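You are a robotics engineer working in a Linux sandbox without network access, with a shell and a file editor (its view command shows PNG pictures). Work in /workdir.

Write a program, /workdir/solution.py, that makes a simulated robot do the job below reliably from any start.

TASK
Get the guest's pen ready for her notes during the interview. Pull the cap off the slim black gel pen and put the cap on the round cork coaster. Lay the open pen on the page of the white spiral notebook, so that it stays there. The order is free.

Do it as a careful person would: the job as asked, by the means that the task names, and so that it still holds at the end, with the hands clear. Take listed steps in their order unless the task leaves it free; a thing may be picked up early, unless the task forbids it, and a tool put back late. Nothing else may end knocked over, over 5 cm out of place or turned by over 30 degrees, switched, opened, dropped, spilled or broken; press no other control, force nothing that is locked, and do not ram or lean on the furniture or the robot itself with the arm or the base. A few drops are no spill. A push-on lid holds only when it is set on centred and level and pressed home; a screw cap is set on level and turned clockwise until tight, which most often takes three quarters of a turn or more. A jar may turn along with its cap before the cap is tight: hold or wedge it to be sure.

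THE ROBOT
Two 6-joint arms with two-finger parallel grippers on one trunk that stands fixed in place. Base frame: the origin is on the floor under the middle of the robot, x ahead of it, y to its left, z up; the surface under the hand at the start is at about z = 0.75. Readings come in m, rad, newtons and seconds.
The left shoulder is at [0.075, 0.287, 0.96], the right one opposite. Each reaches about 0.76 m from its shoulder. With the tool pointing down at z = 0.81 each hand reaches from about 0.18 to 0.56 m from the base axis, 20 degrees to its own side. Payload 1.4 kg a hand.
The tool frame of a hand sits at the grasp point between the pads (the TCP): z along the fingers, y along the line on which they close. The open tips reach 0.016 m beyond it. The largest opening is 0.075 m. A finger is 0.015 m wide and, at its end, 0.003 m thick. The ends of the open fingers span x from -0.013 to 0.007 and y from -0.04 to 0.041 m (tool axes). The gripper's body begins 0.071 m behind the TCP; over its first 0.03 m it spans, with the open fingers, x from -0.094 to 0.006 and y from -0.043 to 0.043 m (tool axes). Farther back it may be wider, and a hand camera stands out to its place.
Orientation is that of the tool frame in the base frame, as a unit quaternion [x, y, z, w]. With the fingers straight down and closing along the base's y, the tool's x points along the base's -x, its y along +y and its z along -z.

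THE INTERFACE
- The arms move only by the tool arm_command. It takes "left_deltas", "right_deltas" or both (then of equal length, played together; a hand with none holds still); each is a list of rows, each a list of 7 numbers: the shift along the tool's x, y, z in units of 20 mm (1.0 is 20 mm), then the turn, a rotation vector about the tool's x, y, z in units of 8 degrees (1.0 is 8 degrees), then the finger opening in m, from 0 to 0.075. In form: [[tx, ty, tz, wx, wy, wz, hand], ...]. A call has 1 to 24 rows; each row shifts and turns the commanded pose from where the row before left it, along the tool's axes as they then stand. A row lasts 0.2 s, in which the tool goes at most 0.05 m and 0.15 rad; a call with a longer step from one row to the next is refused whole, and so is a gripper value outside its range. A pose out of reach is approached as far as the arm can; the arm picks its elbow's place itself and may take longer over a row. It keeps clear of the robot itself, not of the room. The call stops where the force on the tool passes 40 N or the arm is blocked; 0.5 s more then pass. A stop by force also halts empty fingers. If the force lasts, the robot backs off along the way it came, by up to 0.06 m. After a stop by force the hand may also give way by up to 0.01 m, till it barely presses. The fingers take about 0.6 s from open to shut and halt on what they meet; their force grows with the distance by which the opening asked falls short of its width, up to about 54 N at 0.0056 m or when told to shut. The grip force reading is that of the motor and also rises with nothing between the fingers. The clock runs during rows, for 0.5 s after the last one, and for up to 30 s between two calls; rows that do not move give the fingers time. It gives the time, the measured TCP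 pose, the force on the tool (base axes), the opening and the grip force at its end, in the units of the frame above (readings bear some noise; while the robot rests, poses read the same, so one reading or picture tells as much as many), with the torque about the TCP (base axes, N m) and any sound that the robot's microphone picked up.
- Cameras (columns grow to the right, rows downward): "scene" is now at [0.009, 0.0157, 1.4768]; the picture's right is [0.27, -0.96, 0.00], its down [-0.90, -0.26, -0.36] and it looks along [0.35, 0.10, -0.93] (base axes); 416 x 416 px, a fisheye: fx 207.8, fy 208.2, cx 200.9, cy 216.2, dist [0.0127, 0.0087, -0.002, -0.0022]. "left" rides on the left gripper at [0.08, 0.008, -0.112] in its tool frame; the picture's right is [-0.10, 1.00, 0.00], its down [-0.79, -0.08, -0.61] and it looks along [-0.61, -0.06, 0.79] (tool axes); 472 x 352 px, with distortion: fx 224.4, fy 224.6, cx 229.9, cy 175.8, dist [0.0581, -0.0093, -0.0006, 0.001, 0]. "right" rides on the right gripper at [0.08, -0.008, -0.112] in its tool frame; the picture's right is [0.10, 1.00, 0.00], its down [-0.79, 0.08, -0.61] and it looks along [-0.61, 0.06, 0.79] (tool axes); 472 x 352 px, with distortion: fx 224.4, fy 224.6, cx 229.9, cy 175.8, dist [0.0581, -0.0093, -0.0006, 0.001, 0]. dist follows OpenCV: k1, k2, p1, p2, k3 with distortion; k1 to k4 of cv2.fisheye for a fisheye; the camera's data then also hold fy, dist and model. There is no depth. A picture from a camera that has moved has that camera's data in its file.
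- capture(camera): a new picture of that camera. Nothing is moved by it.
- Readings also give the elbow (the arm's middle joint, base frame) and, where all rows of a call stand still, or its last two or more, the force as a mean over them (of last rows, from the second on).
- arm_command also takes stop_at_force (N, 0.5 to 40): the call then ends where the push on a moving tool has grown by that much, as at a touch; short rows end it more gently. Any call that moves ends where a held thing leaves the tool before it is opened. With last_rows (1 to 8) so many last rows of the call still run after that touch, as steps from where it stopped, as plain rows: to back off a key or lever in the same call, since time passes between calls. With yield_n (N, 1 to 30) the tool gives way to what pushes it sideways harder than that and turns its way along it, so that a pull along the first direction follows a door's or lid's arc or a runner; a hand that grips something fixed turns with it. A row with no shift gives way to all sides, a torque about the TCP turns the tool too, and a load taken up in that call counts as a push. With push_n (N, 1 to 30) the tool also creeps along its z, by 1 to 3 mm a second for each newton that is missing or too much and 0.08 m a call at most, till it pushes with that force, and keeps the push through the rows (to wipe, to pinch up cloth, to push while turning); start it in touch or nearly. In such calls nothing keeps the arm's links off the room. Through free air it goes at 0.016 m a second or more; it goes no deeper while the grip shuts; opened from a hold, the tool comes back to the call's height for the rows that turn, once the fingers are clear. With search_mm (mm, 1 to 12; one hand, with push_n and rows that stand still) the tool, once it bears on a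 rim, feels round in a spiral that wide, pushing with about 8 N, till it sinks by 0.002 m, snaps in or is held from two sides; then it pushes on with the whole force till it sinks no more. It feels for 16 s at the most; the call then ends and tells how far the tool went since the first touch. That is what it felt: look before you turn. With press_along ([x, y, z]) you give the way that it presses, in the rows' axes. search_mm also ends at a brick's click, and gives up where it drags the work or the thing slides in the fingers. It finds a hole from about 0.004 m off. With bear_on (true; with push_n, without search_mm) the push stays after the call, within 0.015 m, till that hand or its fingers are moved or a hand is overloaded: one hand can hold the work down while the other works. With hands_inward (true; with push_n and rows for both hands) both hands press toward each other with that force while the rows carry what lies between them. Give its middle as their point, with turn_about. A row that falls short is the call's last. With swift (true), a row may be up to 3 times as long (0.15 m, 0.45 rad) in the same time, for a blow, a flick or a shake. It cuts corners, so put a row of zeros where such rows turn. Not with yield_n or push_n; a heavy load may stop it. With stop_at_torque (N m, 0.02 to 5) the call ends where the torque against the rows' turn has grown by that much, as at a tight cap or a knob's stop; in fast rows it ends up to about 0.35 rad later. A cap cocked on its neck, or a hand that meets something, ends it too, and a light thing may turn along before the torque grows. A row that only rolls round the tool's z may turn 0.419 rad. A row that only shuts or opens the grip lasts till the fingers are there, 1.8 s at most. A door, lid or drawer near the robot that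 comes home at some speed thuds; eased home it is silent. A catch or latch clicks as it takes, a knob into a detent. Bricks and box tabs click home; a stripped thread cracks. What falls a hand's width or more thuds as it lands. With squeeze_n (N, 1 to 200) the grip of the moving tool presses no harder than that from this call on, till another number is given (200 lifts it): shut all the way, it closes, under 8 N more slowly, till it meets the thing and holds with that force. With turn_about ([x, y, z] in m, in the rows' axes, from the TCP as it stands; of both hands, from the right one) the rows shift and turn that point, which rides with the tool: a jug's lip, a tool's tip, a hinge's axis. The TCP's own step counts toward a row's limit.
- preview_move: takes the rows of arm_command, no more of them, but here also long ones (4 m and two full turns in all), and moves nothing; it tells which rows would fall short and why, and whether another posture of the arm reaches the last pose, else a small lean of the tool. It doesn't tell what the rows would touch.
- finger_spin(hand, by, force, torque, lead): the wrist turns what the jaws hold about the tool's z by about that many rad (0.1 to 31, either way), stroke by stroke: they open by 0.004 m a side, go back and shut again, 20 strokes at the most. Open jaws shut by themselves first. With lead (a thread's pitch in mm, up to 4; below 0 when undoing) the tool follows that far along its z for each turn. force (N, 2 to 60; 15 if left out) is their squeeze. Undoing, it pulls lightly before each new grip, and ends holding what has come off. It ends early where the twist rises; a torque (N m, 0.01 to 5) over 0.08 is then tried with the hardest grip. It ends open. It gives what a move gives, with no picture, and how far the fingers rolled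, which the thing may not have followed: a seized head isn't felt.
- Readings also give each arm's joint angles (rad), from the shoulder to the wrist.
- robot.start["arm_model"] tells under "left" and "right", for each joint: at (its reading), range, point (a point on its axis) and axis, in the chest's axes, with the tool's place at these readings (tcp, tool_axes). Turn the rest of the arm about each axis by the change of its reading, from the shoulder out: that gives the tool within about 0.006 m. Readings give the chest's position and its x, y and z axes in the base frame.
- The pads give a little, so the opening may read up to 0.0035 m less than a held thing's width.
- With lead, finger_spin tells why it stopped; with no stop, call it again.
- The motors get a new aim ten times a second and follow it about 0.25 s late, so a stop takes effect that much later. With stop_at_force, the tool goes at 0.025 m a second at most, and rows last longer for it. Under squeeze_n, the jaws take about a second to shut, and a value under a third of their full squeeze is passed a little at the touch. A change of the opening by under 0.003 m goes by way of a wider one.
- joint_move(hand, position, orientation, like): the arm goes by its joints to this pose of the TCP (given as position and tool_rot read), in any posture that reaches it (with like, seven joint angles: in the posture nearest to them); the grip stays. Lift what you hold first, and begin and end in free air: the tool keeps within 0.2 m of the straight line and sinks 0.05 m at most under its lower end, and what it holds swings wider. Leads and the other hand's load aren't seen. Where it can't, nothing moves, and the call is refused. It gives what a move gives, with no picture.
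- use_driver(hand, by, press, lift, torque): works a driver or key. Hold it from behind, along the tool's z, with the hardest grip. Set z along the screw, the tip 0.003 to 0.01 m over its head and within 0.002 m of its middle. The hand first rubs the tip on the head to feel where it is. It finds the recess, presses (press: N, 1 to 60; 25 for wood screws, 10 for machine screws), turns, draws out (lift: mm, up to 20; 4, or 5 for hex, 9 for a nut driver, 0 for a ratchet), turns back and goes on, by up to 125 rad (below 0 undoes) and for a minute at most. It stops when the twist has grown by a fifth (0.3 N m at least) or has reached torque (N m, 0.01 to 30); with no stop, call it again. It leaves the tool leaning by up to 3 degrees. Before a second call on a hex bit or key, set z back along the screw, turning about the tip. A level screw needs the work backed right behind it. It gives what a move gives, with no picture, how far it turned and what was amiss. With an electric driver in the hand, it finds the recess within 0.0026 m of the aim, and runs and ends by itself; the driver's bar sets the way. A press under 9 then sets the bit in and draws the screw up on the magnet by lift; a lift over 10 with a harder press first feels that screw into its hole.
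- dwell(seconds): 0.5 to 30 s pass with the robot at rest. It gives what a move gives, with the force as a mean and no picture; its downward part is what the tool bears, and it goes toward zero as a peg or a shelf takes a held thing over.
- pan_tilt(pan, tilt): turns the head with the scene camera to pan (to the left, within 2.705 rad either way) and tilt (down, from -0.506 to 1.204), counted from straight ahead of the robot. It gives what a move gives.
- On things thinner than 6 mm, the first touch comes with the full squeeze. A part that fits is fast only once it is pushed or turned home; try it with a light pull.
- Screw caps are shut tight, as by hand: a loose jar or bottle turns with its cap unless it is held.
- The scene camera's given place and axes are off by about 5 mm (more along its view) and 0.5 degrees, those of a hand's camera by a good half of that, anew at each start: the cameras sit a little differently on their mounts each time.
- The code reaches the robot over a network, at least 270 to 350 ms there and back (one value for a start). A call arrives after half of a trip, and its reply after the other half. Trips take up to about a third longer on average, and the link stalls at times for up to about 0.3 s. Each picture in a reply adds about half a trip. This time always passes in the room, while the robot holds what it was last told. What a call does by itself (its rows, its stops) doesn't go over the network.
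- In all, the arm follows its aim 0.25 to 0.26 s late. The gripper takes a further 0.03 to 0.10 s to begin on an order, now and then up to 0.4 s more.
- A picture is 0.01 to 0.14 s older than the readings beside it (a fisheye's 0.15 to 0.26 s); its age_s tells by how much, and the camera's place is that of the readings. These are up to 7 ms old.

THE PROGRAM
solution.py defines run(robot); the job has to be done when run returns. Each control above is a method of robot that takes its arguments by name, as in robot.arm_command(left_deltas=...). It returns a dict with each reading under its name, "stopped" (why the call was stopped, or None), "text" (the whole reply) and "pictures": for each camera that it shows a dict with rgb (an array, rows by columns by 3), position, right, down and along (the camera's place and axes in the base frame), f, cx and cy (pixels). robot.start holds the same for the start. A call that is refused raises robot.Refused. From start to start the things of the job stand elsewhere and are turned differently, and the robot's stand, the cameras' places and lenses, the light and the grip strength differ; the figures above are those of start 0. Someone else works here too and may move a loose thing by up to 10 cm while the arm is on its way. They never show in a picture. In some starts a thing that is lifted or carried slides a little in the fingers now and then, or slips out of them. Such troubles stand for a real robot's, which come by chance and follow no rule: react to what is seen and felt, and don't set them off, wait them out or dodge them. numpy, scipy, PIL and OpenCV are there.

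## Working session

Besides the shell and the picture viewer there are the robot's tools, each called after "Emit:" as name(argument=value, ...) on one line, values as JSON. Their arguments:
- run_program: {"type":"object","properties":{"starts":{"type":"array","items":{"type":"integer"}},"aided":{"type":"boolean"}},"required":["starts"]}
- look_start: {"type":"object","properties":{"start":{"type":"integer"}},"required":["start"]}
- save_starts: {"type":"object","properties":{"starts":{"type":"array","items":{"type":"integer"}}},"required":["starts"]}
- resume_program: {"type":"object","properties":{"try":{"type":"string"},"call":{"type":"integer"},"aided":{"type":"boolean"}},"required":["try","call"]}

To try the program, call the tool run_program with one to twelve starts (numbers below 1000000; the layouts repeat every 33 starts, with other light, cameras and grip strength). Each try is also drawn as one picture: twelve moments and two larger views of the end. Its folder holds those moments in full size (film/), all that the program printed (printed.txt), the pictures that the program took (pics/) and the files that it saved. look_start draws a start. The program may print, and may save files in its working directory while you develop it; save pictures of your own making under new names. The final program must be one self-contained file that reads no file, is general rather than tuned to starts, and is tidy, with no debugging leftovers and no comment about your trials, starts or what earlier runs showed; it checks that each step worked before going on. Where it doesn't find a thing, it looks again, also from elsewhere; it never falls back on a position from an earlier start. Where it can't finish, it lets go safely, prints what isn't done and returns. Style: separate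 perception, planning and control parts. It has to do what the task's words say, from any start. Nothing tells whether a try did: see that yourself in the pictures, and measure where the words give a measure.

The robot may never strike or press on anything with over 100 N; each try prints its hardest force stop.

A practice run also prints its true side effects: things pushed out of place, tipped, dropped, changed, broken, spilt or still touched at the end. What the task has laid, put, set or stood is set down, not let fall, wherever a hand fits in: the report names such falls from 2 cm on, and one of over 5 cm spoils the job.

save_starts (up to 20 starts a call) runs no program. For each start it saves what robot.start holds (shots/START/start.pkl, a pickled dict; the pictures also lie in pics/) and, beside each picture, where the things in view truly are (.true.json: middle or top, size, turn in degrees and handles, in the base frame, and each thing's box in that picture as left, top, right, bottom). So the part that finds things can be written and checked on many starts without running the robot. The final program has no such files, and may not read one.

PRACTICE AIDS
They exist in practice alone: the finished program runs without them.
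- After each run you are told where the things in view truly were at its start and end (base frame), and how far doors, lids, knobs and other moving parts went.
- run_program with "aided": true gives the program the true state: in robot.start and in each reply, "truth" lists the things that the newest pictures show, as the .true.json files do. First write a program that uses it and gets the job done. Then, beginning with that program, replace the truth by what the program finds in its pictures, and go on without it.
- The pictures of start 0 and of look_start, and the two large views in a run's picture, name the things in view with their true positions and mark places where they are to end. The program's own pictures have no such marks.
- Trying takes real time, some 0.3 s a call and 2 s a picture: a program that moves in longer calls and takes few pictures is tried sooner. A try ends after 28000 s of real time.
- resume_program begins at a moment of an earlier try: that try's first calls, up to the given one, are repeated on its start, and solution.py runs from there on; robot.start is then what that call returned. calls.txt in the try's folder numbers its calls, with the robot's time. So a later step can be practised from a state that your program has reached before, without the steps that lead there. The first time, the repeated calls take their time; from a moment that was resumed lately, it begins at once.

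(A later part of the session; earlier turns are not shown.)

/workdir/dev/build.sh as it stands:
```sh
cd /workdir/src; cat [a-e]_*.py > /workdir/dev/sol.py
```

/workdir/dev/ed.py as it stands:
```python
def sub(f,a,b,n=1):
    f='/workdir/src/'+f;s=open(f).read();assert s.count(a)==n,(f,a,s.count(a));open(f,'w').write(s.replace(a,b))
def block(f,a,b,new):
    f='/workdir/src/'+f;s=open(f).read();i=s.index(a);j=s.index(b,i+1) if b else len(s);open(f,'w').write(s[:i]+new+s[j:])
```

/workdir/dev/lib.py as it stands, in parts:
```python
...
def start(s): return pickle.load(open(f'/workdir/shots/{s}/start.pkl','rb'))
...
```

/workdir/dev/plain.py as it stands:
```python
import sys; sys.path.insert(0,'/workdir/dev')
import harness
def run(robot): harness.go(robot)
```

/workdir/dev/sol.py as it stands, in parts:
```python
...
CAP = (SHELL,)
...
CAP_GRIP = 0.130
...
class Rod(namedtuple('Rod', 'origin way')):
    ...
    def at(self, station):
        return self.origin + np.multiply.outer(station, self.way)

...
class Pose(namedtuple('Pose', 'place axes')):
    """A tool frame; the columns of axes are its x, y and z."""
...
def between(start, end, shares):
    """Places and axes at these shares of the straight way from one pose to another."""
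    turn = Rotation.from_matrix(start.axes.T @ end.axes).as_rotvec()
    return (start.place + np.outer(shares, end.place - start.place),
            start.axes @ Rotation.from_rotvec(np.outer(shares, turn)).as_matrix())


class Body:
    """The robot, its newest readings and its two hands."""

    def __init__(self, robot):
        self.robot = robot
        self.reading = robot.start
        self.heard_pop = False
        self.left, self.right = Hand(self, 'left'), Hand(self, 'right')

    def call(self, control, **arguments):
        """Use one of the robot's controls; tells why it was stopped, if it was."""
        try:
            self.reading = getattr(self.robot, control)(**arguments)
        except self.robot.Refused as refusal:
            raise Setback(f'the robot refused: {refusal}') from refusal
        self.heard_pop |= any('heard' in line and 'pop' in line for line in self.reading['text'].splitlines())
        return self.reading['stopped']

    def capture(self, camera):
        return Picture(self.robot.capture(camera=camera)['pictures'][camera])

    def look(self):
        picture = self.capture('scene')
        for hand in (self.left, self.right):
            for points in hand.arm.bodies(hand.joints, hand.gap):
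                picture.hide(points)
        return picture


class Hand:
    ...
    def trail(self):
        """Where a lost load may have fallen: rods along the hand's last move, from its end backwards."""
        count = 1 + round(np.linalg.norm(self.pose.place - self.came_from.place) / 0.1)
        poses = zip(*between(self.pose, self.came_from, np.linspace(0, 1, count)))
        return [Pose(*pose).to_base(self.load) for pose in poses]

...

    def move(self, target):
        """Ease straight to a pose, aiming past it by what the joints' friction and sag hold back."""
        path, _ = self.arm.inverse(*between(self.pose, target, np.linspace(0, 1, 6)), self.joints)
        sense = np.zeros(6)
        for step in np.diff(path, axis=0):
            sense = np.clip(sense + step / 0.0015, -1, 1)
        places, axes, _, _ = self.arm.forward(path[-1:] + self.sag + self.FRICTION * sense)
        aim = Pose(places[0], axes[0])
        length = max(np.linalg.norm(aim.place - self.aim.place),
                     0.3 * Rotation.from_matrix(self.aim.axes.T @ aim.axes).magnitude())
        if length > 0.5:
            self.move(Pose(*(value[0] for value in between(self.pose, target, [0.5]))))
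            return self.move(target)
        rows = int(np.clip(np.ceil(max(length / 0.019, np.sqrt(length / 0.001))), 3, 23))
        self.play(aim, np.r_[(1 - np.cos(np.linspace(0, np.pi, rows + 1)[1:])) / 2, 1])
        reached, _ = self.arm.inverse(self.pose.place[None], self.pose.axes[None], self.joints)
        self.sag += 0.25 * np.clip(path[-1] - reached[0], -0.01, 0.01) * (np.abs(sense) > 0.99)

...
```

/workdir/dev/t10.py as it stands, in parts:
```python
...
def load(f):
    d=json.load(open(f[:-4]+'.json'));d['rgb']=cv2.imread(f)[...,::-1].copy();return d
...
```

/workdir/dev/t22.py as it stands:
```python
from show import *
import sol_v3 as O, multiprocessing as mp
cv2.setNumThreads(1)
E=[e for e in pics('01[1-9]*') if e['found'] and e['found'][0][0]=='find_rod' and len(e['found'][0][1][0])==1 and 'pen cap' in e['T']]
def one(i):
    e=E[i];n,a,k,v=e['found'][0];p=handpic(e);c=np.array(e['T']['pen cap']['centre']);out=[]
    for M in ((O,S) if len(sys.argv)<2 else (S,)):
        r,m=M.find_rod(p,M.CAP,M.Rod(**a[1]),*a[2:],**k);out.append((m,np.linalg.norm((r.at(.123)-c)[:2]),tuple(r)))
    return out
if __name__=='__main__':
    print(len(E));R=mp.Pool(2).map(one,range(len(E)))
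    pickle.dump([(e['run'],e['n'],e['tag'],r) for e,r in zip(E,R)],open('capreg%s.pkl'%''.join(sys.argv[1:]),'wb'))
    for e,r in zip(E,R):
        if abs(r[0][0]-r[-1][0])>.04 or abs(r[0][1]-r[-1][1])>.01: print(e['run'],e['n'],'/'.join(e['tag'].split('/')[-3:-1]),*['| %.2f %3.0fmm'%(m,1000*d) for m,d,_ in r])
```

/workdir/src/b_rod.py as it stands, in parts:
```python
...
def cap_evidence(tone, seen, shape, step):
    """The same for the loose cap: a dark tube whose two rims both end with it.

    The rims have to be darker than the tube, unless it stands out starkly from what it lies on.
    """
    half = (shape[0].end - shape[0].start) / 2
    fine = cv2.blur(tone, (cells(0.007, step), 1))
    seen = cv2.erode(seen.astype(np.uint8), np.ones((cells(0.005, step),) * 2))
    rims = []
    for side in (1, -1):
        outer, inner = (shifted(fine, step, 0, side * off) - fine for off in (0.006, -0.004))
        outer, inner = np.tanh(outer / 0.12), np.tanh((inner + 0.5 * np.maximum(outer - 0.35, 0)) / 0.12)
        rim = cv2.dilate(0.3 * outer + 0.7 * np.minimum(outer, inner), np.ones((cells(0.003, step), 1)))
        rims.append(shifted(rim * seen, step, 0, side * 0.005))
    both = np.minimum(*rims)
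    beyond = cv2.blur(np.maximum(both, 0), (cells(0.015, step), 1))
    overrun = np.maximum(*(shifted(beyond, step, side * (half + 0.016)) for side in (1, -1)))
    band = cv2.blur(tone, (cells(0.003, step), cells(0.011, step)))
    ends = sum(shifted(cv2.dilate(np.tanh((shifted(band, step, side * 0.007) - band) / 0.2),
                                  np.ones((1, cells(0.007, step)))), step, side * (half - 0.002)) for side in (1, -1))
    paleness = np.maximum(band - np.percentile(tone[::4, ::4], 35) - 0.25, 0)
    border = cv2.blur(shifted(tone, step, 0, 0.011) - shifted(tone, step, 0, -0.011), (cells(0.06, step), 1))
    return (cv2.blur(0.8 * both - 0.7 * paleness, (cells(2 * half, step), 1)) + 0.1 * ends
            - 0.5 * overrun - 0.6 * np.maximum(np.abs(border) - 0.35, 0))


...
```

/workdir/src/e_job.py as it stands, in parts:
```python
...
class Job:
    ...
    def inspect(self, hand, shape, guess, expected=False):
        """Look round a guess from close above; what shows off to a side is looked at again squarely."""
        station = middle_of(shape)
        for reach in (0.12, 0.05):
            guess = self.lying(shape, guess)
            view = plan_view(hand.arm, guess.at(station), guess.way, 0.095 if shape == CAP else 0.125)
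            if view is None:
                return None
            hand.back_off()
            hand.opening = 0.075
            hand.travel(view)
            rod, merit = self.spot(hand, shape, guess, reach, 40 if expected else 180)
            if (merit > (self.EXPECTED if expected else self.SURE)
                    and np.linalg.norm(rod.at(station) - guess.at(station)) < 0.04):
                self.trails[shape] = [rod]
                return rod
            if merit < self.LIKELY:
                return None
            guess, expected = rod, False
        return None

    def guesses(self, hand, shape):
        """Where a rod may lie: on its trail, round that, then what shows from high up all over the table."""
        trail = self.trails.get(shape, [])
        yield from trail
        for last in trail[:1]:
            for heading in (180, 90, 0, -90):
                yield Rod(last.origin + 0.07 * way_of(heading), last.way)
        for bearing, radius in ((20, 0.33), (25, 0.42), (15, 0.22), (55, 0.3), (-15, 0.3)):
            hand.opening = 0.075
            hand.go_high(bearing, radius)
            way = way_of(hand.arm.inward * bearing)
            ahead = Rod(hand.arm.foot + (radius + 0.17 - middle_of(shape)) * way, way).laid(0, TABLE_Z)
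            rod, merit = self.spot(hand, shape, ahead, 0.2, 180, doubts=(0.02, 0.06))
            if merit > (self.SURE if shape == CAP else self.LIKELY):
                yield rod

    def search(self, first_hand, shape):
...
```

```bash
cd /workdir/dev; python - <<'E'
from ed import *
sub('b_rod.py','inner + 0.5 * np.maximum(outer - 0.35, 0)','inner + 0.8 * np.maximum(outer - 0.35, 0)')
sub('e_job.py','''        for reach in (0.12, 0.05):
''','''        for reach in (0.06 if expected else 0.12, 0.05):
''')
sub('e_job.py','''        """Where a rod may lie: on its trail, round that, then what shows from high up all over the table."""
''','''        """Where a rod may lie: on its trail, round that, then what shows from high up all over the table.

        The cap's clip keeps it from rolling far from its trail.
        """
''')
sub('e_job.py','''            if merit > (self.SURE if shape == CAP else self.LIKELY):
                yield rod
''','''            near_trail = any(np.linalg.norm((rod.at(CAP_GRIP) - last.at(CAP_GRIP))[:2]) < 0.25 for last in trail)
            if (merit > self.SURE and near_trail) if shape == CAP else merit > self.LIKELY:
                yield rod
''')
E
sh build.sh; python t22.py b >/dev/null; python - <<'E'
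import pickle,numpy as np
A=pickle.load(open('capreg.pkl','rb'));B=pickle.load(open('capregb.pkl','rb'))
for a,b in zip(A,B):
    r=a[3]+b[3]
    if max(x[1] for x in r)>.035 or r[2][0]<.62 or a[0]=='018_start29': print(a[0],a[1],'/'.join(a[2].split('/')[-3:-1]),*['| %.2f %3.0fmm'%(m,1000*d) for m,d,_ in r])
E
```

```text
013_start33 109 pick/follow | 0.52  15mm | 0.52  15mm | 0.52  15mm
013_start33 126 pick/follow | 0.60  15mm | 0.60  15mm | 0.60  15mm
014_start32 105 search/inspect | 0.62   3mm | 0.61   3mm | 0.61   3mm
014_start32 107 pick/follow | 0.58  16mm | 0.58  16mm | 0.58  16mm
014_start32 125 search/inspect | 0.39  37mm | 0.39  37mm | 0.39  37mm
014_start32 129 search/inspect | 0.47   2mm | 0.48   2mm | 0.48   2mm
014_start32 131 search/inspect | 0.72 188mm | 1.11 188mm | 1.12 188mm
014_start32 133 search/inspect | 0.36  39mm | 0.36  39mm | 0.36  39mm
014_start32 136 search/inspect | 0.59   5mm | 0.59   5mm | 0.59   5mm
014_start32 140 pick/follow | 0.39   6mm | 0.42   6mm | 0.42   6mm
014_start35 71 search/inspect | 0.50  13mm | 0.53  10mm | 0.53  10mm
014_start35 91 search/inspect | 0.59   9mm | 0.59   9mm | 0.59   9mm
014_start35 106 search/inspect | 0.52  11mm | 0.58  11mm | 0.58  11mm
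014_start35 110 pick/follow | 0.77  36mm | 0.85  35mm | 0.86  35mm
014_start35 112 pick/follow | 0.33  50mm | 0.33  50mm | 0.33  50mm
014_start35 115 search/inspect | 0.52  25mm | 0.60  29mm | 0.60  29mm
014_start35 136 pick/follow | 0.27  12mm | 0.33  23mm | 0.39  23mm
014_start35 143 pick/follow | 0.32  26mm | 0.47  28mm | 0.48  28mm
014_start35 150 pick/follow | 0.19  27mm | 0.30  27mm | 0.34  27mm
014_start35 157 pick/follow | 0.48  48mm | 0.67  48mm | 0.69  48mm
016_start3 65 search/inspect | 0.59  10mm | 0.59  10mm | 0.59  10mm
016_start35 74 pick/follow | 0.74  40mm | 1.00  14mm | 1.02  14mm
016_start35 84 pick/follow | 0.28  57mm | 0.48  23mm | 0.53  23mm
016_start35 89 pick/follow | 0.75  37mm | 0.87  13mm | 0.94  13mm
018_start29 63 lies_in_place/inspect | 0.46  81mm | 0.52  18mm | 0.69  18mm
018_start29 65 search/inspect | 0.45  85mm | 0.58  18mm | 0.73  18mm
018_start29 67 search/inspect | 0.38 140mm | 0.93  21mm | 1.00  21mm
018_start29 70 search/inspect | 0.86  31mm | 1.08  31mm | 1.10  31mm
018_start29 73 search/inspect | 0.39  30mm | 0.68  22mm | 0.80  22mm
018_start29 75 search/inspect | 0.49  89mm | 0.52  10mm | 0.74  10mm
018_start29 78 search/inspect | 0.38 101mm | 0.38 101mm | 0.38 101mm
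018_start29 81 search/inspect | 0.98   8mm | 1.01   8mm | 1.01   8mm
018_start29 84 search/inspect | 0.39  27mm | 0.54  27mm | 0.70  27mm
018_start29 87 search/guesses | 0.34 216mm | 0.34 216mm | 0.34 216mm
018_start29 89 search/guesses | 0.72  55mm | 0.91  55mm | 0.93  55mm
018_start29 92 search/inspect | 0.40  22mm | 0.63  15mm | 0.80  15mm
018_start29 95 search/guesses | 0.50 384mm | 0.50 384mm | 0.50 384mm
018_start29 97 search/guesses | 0.73 428mm | 0.73 428mm | 0.73 428mm
018_start29 99 search/inspect | 0.75 512mm | 0.76 512mm | 0.76 512mm
018_start29 101 search/inspect | 0.78 513mm | 0.78 513mm | 0.78 513mm
018_start29 105 search/inspect | 0.74 446mm | 0.74 446mm | 0.74 446mm
018_start29 107 search/inspect | 0.82 453mm | 0.87 453mm | 0.88 453mm
018_start29 109 search/inspect | 0.69 546mm | 0.69 546mm | 0.69 546mm
018_start29 111 search/inspect | 0.80 526mm | 0.80 526mm | 0.80 526mm
018_start29 113 pick/follow | 0.23 528mm | 0.23 528mm | 0.23 528mm
```

```bash
cd /workdir/dev; python - <<'E'
from ed import *
sub('d_ctl.py','''class Body:
''','''def stretch(start, end):
    """How far one pose is from another, with a turn counted as the arc of a forearm."""
    return max(np.linalg.norm(end.place - start.place),
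               0.3 * Rotation.from_matrix(start.axes.T @ end.axes).magnitude())


class Body:
''')
sub('d_ctl.py','''    def move(self, target):
        """Ease straight to a pose, aiming past it by what the joints' friction and sag hold back."""
''','''    def move(self, target):
        """Go straight to a pose, in legs that fit into one call each."""
        legs = 1 + int(stretch(self.pose, target) / 0.5)
        for leg in zip(*between(self.pose, target, np.linspace(0, 1, legs + 1)[1:])):
            self.ease_to(Pose(*leg))

    def ease_to(self, target):
        """Start and stop softly, aiming past the target by what the joints' friction and sag hold back."""
''')
block('d_ctl.py','''        length = max(np.linalg.norm(aim.place''','''        rows = int(np.clip''','''        length = stretch(self.aim, aim)
''')
E
sh build.sh; grep -n "def ease_to" -A22 sol.py; cd ..; cp dev/plain.py solution.py
```

```text
836:    def ease_to(self, target):
837-        """Start and stop softly, aiming past the target by what the joints' friction and sag hold back."""
838-        path, _ = self.arm.inverse(*between(self.pose, target, np.linspace(0, 1, 6)), self.joints)
839-        sense = np.zeros(6)
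840-        for step in np.diff(path, axis=0):
841-            sense = np.clip(sense + step / 0.0015, -1, 1)
842-        places, axes, _, _ = self.arm.forward(path[-1:] + self.sag + self.FRICTION * sense)
843-        aim = Pose(places[0], axes[0])
844-        length = stretch(self.aim, aim)
845-        rows = int(np.clip(np.ceil(max(length / 0.019, np.sqrt(length / 0.001))), 3, 23))
846-        self.play(aim, np.r_[(1 - np.cos(np.linspace(0, np.pi, rows + 1)[1:])) / 2, 1])
847-        reached, _ = self.arm.inverse(self.pose.place[None], self.pose.axes[None], self.joints)
848-        self.sag += 0.25 * np.clip(path[-1] - reached[0], -0.01, 0.01) * (np.abs(sense) > 0.99)
849-
850-    def touch_down(self, height, press):
851-        """Sink in short steps till the hand stops following, which is expected at about this height.
852-
853-        Friction alone holds the hand back by up to 13 mm. The aim is left below it by the press.
854-        """
855-        step = 0.004
856-        heights = [self.pose.place[2]]
857-        while heights[-1] > height - 0.03:
858-            self.play(self.aim.shifted(-step * UP), [1, 1])
```

Emit:
run_program(starts=[29,21,62,54,95,87], aided=true)

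```text
start 29: the program ran to its end; ended at 192 s after 82 calls; force stops 0; side effects: none; picture: runs/019_start29/film.png
truly, at the start (base frame, m): gel pen middle [0.57, -0.089, 0.755], turned -120.0 degrees; coaster middle [0.685, -0.212, 0.753], turned -81.0 degrees; spiral notebook middle [0.701, 0.077, 0.761], turned 45.0 degrees; water bottle middle [0.34, -0.38, 0.856], turned 20.0 degrees; pen cap middle [0.632, -0.126, 0.756], turned -120.0 degrees; sponge middle [0.65, -0.44, 0.766]
truly, at the end (base frame, m): gel pen middle [0.665, 0.094, 0.768], turned -108.0 degrees; coaster middle [0.686, -0.214, 0.753], turned -81.0 degrees; spiral notebook middle [0.701, 0.077, 0.761], turned 45.0 degrees; lid middle [0.34, -0.38, 0.96], turned 20.0 degrees; water bottle middle [0.34, -0.38, 0.856], turned 20.0 degrees; tall glass middle [0.41, -0.48, 0.825], turned 0.0 degrees; mug middle [0.42, -0.64, 0.797], turned -160.0 degrees; dial middle [0.57, -0.57, 0.798], turned to 0.0 degrees (shut 0.0, open 355.0); kitchen timer middle [0.57, -0.57, 0.767], turned 10.0 degrees
truly, parts that move: dial turns from 0 (shut) to 355 (open) degrees: 0 at the start, 0 to 0 on the way, 0 at the end; guest boom arm turns from 0 (shut) to 45 (open) degrees: -0 at the start, -0 to -0 on the way, -0 at the end; guest boom forearm turns from 0 (shut) to 45 (open) degrees: -0 at the start, -0 to -0 on the way, -0 at the end; guest shock mount turns from 0 (shut) to 20 (open) degrees: -0 at the start, -0 to -0 on the way, -0 at the end; guest microphone clamp slides from -2 (shut) to 3 (open) mm: -0 at the start, -0 to -0 on the way, -0 at the end; guest pop screen turns from 0 (shut) to 150 (open) degrees: -0 at the start, -0 to -0 on the way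, -0 at the end
Done.
calls 82 t 192 cpu 22

start 21: the program ran to its end; ended at 193 s after 84 calls; force stops 0; side effects: none; picture: runs/019_start21/film.png
truly, at the start (base frame, m): gel pen middle [0.57, -0.189, 0.755], turned -120.0 degrees; coaster middle [0.678, -0.39, 0.753], turned 7.0 degrees; spiral notebook middle [0.701, -0.023, 0.761], turned 45.0 degrees; water bottle middle [0.34, -0.48, 0.856], turned 20.0 degrees; pen cap middle [0.632, -0.226, 0.756], turned -120.0 degrees
truly, at the end (base frame, m): gel pen middle [0.618, -0.009, 0.768], turned -98.0 degrees; coaster middle [0.68, -0.393, 0.753], turned 7.0 degrees; spiral notebook middle [0.701, -0.022, 0.761], turned 45.0 degrees; lid middle [0.34, -0.48, 0.96], turned 20.0 degrees; water bottle middle [0.34, -0.48, 0.856], turned 20.0 degrees; tall glass middle [0.41, -0.58, 0.825], turned 0.0 degrees; mug middle [0.42, -0.74, 0.797], turned -160.0 degrees; dial middle [0.57, -0.67, 0.798], turned to 0.0 degrees (shut 0.0, open 355.0); kitchen timer middle [0.57, -0.67, 0.767], turned 10.0 degrees
truly, parts that move: dial turns from 0 (shut) to 355 (open) degrees: 0 at the start, 0 to 0 on the way, 0 at the end; guest boom forearm turns from 0 (shut) to 45 (open) degrees: -0 at the start, -0 to -0 on the way, -0 at the end; guest boom arm turns from 0 (shut) to 45 (open) degrees: -0 at the start, -0 to -0 on the way, -0 at the end; guest shock mount turns from 0 (shut) to 20 (open) degrees: -0 at the start, -0 to -0 on the way, -0 at the end; guest microphone clamp slides from -2 (shut) to 3 (open) mm: -0 at the start, -0 to -0 on the way, -0 at the end; guest pop screen turns from 0 (shut) to 150 (open) degrees: -0 at the start, -0 to -0 on the way, -0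 at the end
Done.
calls 84 t 193 cpu 22

start 62: the program ran to its end; ended at 271 s after 119 calls; force stops 0; side effects: none; picture: runs/019_start62/film.png
truly, at the start (base frame, m): gel pen middle [0.57, -0.089, 0.755], turned -120.0 degrees; coaster middle [0.685, -0.212, 0.753], turned -81.0 degrees; spiral notebook middle [0.701, 0.077, 0.761], turned 45.0 degrees; tall glass middle [0.41, -0.48, 0.825], turned 0.0 degrees; lid middle [0.34, -0.38, 0.96], turned 20.0 degrees; water bottle middle [0.34, -0.38, 0.856], turned 20.0 degrees; mug middle [0.42, -0.64, 0.797], turned -160.0 degrees; dial middle [0.57, -0.57, 0.798], turned to 0.0 degrees (shut 0.0, open 355.0); kitchen timer middle [0.57, -0.57, 0.767], turned 10.0 degrees; sponge middle [0.65, -0.44, 0.766]; highlighter cap middle [0.734, -0.454, 0.759], turned 98.0 degrees
truly, at the end (base frame, m): gel pen middle [0.648, 0.088, 0.768], turned 67.0 degrees; coaster middle [0.687, -0.208, 0.753], turned -81.0 degrees; spiral notebook middle [0.701, 0.077, 0.761], turned 45.0 degrees; lid middle [0.34, -0.38, 0.96], turned 20.0 degrees; water bottle middle [0.34, -0.38, 0.856], turned 20.0 degrees; tall glass middle [0.41, -0.48, 0.825], turned 0.0 degrees; mug middle [0.42, -0.64, 0.797], turned -160.0 degrees; dial middle [0.57, -0.57, 0.798], turned to 0.0 degrees (shut 0.0, open 355.0); kitchen timer middle [0.57, -0.57, 0.767], turned 10.0 degrees
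truly, parts that move: dial turns from 0 (shut) to 355 (open) degrees: 0 at the start, 0 to 0 on the way, 0 at the end; guest boom arm turns from 0 (shut) to 45 (open) degrees: -0 at the start, -0 to -0 on the way, -0 at the end; guest boom forearm turns from 0 (shut) to 45 (open) degrees: -0 at the start, -0 to -0 on the way, -0 at the end; guest shock mount turns from 0 (shut) to 20 (open) degrees: -0 at the start, -0 to -0 on the way, -0 at the end; guest microphone clamp slides from -2 (shut) to 3 (open) mm: -0 at the start, -0 to -0 on the way, -0 at the end; guest pop screen turns from 0 (shut) to 150 (open) degrees: -0 at the start, -0 to -0 on the way, -0 at the end
Setback: the right hand lost its hold.
Done.
calls 119 t 271 cpu 33

start 54: the program ran to its end; ended at 190 s after 83 calls; force stops 0; side effects: none; picture: runs/019_start54/film.png
truly, at the start (base frame, m): gel pen middle [0.57, -0.189, 0.755], turned -120.0 degrees; coaster middle [0.678, -0.39, 0.753], turned 7.0 degrees; spiral notebook middle [0.701, -0.023, 0.761], turned 45.0 degrees; lid middle [0.34, -0.48, 0.96], turned 20.0 degrees; water bottle middle [0.34, -0.48, 0.856], turned 20.0 degrees; tall glass middle [0.41, -0.58, 0.825], turned 0.0 degrees; mug middle [0.42, -0.74, 0.797], turned -160.0 degrees; dial middle [0.57, -0.67, 0.798], turned to 0.0 degrees (shut 0.0, open 355.0); kitchen timer middle [0.57, -0.67, 0.767], turned 10.0 degrees
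truly, at the end (base frame, m): gel pen middle [0.628, 0.007, 0.768], turned -97.0 degrees; coaster middle [0.68, -0.39, 0.753], turned 6.0 degrees; spiral notebook middle [0.701, -0.022, 0.761], turned 45.0 degrees; lid middle [0.34, -0.48, 0.96], turned 20.0 degrees; water bottle middle [0.34, -0.48, 0.856], turned 20.0 degrees; tall glass middle [0.41, -0.58, 0.825], turned 0.0 degrees; mug middle [0.42, -0.74, 0.797], turned -160.0 degrees; dial middle [0.57, -0.67, 0.798], turned to 0.0 degrees (shut 0.0, open 355.0); kitchen timer middle [0.57, -0.67, 0.767], turned 10.0 degrees
truly, parts that move: dial turns from 0 (shut) to 355 (open) degrees: 0 at the start, 0 to 0 on the way, 0 at the end; guest boom forearm turns from 0 (shut) to 45 (open) degrees: -0 at the start, -0 to -0 on the way, -0 at the end; guest boom arm turns from 0 (shut) to 45 (open) degrees: -0 at the start, -0 to -0 on the way, -0 at the end; guest shock mount turns from 0 (shut) to 20 (open) degrees: -0 at the start, -0 to -0 on the way, -0 at the end; guest microphone clamp slides from -2 (shut) to 3 (open) mm: -0 at the start, -0 to -0 on the way, -0 at the end; guest pop screen turns from 0 (shut) to 150 (open) degrees: -0 at the start, -0 to -0 on the way, -0 at the end
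Done.
calls 83 t 190 cpu 22

start 95: the program ran to its end; ended at 182 s after 85 calls; force stops 0; side effects: none; picture: runs/019_start95/film.png
truly, at the start (base frame, m): gel pen middle [0.57, -0.089, 0.755], turned -120.0 degrees; coaster middle [0.685, -0.212, 0.753], turned -81.0 degrees; spiral notebook middle [0.701, 0.077, 0.761], turned 45.0 degrees; lid middle [0.34, -0.38, 0.96], turned 20.0 degrees; water bottle middle [0.34, -0.38, 0.856], turned 20.0 degrees; tall glass middle [0.41, -0.48, 0.825], turned 0.0 degrees; mug middle [0.42, -0.64, 0.797], turned -160.0 degrees; dial middle [0.57, -0.57, 0.798], turned to 0.0 degrees (shut 0.0, open 355.0); kitchen timer middle [0.57, -0.57, 0.767], turned 10.0 degrees
truly, at the end (base frame, m): gel pen middle [0.662, 0.094, 0.768], turned -114.0 degrees; coaster middle [0.686, -0.212, 0.753], turned -81.0 degrees; spiral notebook middle [0.701, 0.077, 0.761], turned 45.0 degrees; lid middle [0.34, -0.38, 0.96], turned 20.0 degrees; water bottle middle [0.34, -0.38, 0.856], turned 20.0 degrees; tall glass middle [0.41, -0.48, 0.825], turned 0.0 degrees; mug middle [0.42, -0.64, 0.797], turned -160.0 degrees; dial middle [0.57, -0.57, 0.798], turned to 0.0 degrees (shut 0.0, open 355.0); kitchen timer middle [0.57, -0.57, 0.767], turned 10.0 degrees
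truly, parts that move: dial turns from 0 (shut) to 355 (open) degrees: 0 at the start, 0 to 0 on the way, 0 at the end; guest boom arm turns from 0 (shut) to 45 (open) degrees: -0 at the start, -0 to -0 on the way, -0 at the end; guest boom forearm turns from 0 (shut) to 45 (open) degrees: -0 at the start, -0 to -0 on the way, -0 at the end; guest shock mount turns from 0 (shut) to 20 (open) degrees: -0 at the start, -0 to -0 on the way, -0 at the end; guest microphone clamp slides from -2 (shut) to 3 (open) mm: -0 at the start, -0 to -0 on the way, -0 at the end; guest pop screen turns from 0 (shut) to 150 (open) degrees: -0 at the start, -0 to -0 on the way, -0 at the end
Done.
calls 85 t 182 cpu 22

start 87: the program ran to its end; ended at 181 s after 80 calls; force stops 0; side effects: none; picture: runs/019_start87/film.png
truly, at the start (base frame, m): gel pen middle [0.57, -0.189, 0.755], turned -120.0 degrees; coaster middle [0.678, -0.39, 0.753], turned 7.0 degrees; spiral notebook middle [0.701, -0.023, 0.761], turned 45.0 degrees; lid middle [0.34, -0.48, 0.96], turned 20.0 degrees; water bottle middle [0.34, -0.48, 0.856], turned 20.0 degrees; tall glass middle [0.41, -0.58, 0.825], turned 0.0 degrees; mug middle [0.42, -0.74, 0.797], turned -160.0 degrees; dial middle [0.57, -0.67, 0.798], turned to 0.0 degrees (shut 0.0, open 355.0); kitchen timer middle [0.57, -0.67, 0.767], turned 10.0 degrees
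truly, at the end (base frame, m): gel pen middle [0.651, -0.004, 0.768], turned -77.0 degrees; coaster middle [0.681, -0.39, 0.753], turned 6.0 degrees; spiral notebook middle [0.701, -0.022, 0.761], turned 45.0 degrees; lid middle [0.34, -0.48, 0.96], turned 20.0 degrees; water bottle middle [0.34, -0.48, 0.856], turned 20.0 degrees; tall glass middle [0.41, -0.58, 0.825], turned 0.0 degrees; mug middle [0.42, -0.74, 0.797], turned -160.0 degrees; dial middle [0.57, -0.67, 0.798], turned to 0.0 degrees (shut 0.0, open 355.0); kitchen timer middle [0.57, -0.67, 0.767], turned 10.0 degrees
truly, parts that move: dial turns from 0 (shut) to 355 (open) degrees: 0 at the start, 0 to 0 on the way, 0 at the end; guest boom forearm turns from 0 (shut) to 45 (open) degrees: -0 at the start, -0 to -0 on the way, -0 at the end; guest boom arm turns from 0 (shut) to 45 (open) degrees: -0 at the start, -0 to -0 on the way, -0 at the end; guest shock mount turns from 0 (shut) to 20 (open) degrees: -0 at the start, -0 to -0 on the way, -0 at the end; guest microphone clamp slides from -2 (shut) to 3 (open) mm: -0 at the start, -0 to -0 on the way, -0 at the end; guest pop screen turns from 0 (shut) to 150 (open) degrees: -0 at the start, -0 to -0 on the way, -0 at the end
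Done.
calls 80 t 181 cpu 21
```

```bash
cd /workdir; cp dev/sol.py solution.py; cp dev/sol.py dev/sol_v4.py; cat dev/endv.py; python dev/endv.py '019*'
```

```text
import sys,glob,cv2,numpy as np
ims=[]
for d in sorted(glob.glob('/workdir/runs/'+sys.argv[1])):
    f=sorted(glob.glob(d+'/pics/*_scene.png'))[-1]
    im=cv2.resize(cv2.imread(f)[135:235,135:275],None,fx=2.2,fy=2.2,interpolation=cv2.INTER_CUBIC);cv2.putText(im,d.split('start')[-1],(3,212),0,.6,(0,255,255),1);ims.append(im)
while len(ims)%6: ims.append(0*ims[0])
cv2.imwrite('/workdir/m.png',np.vstack([np.hstack(ims[i:i+6]) for i in range(0,len(ims),6)]))
```

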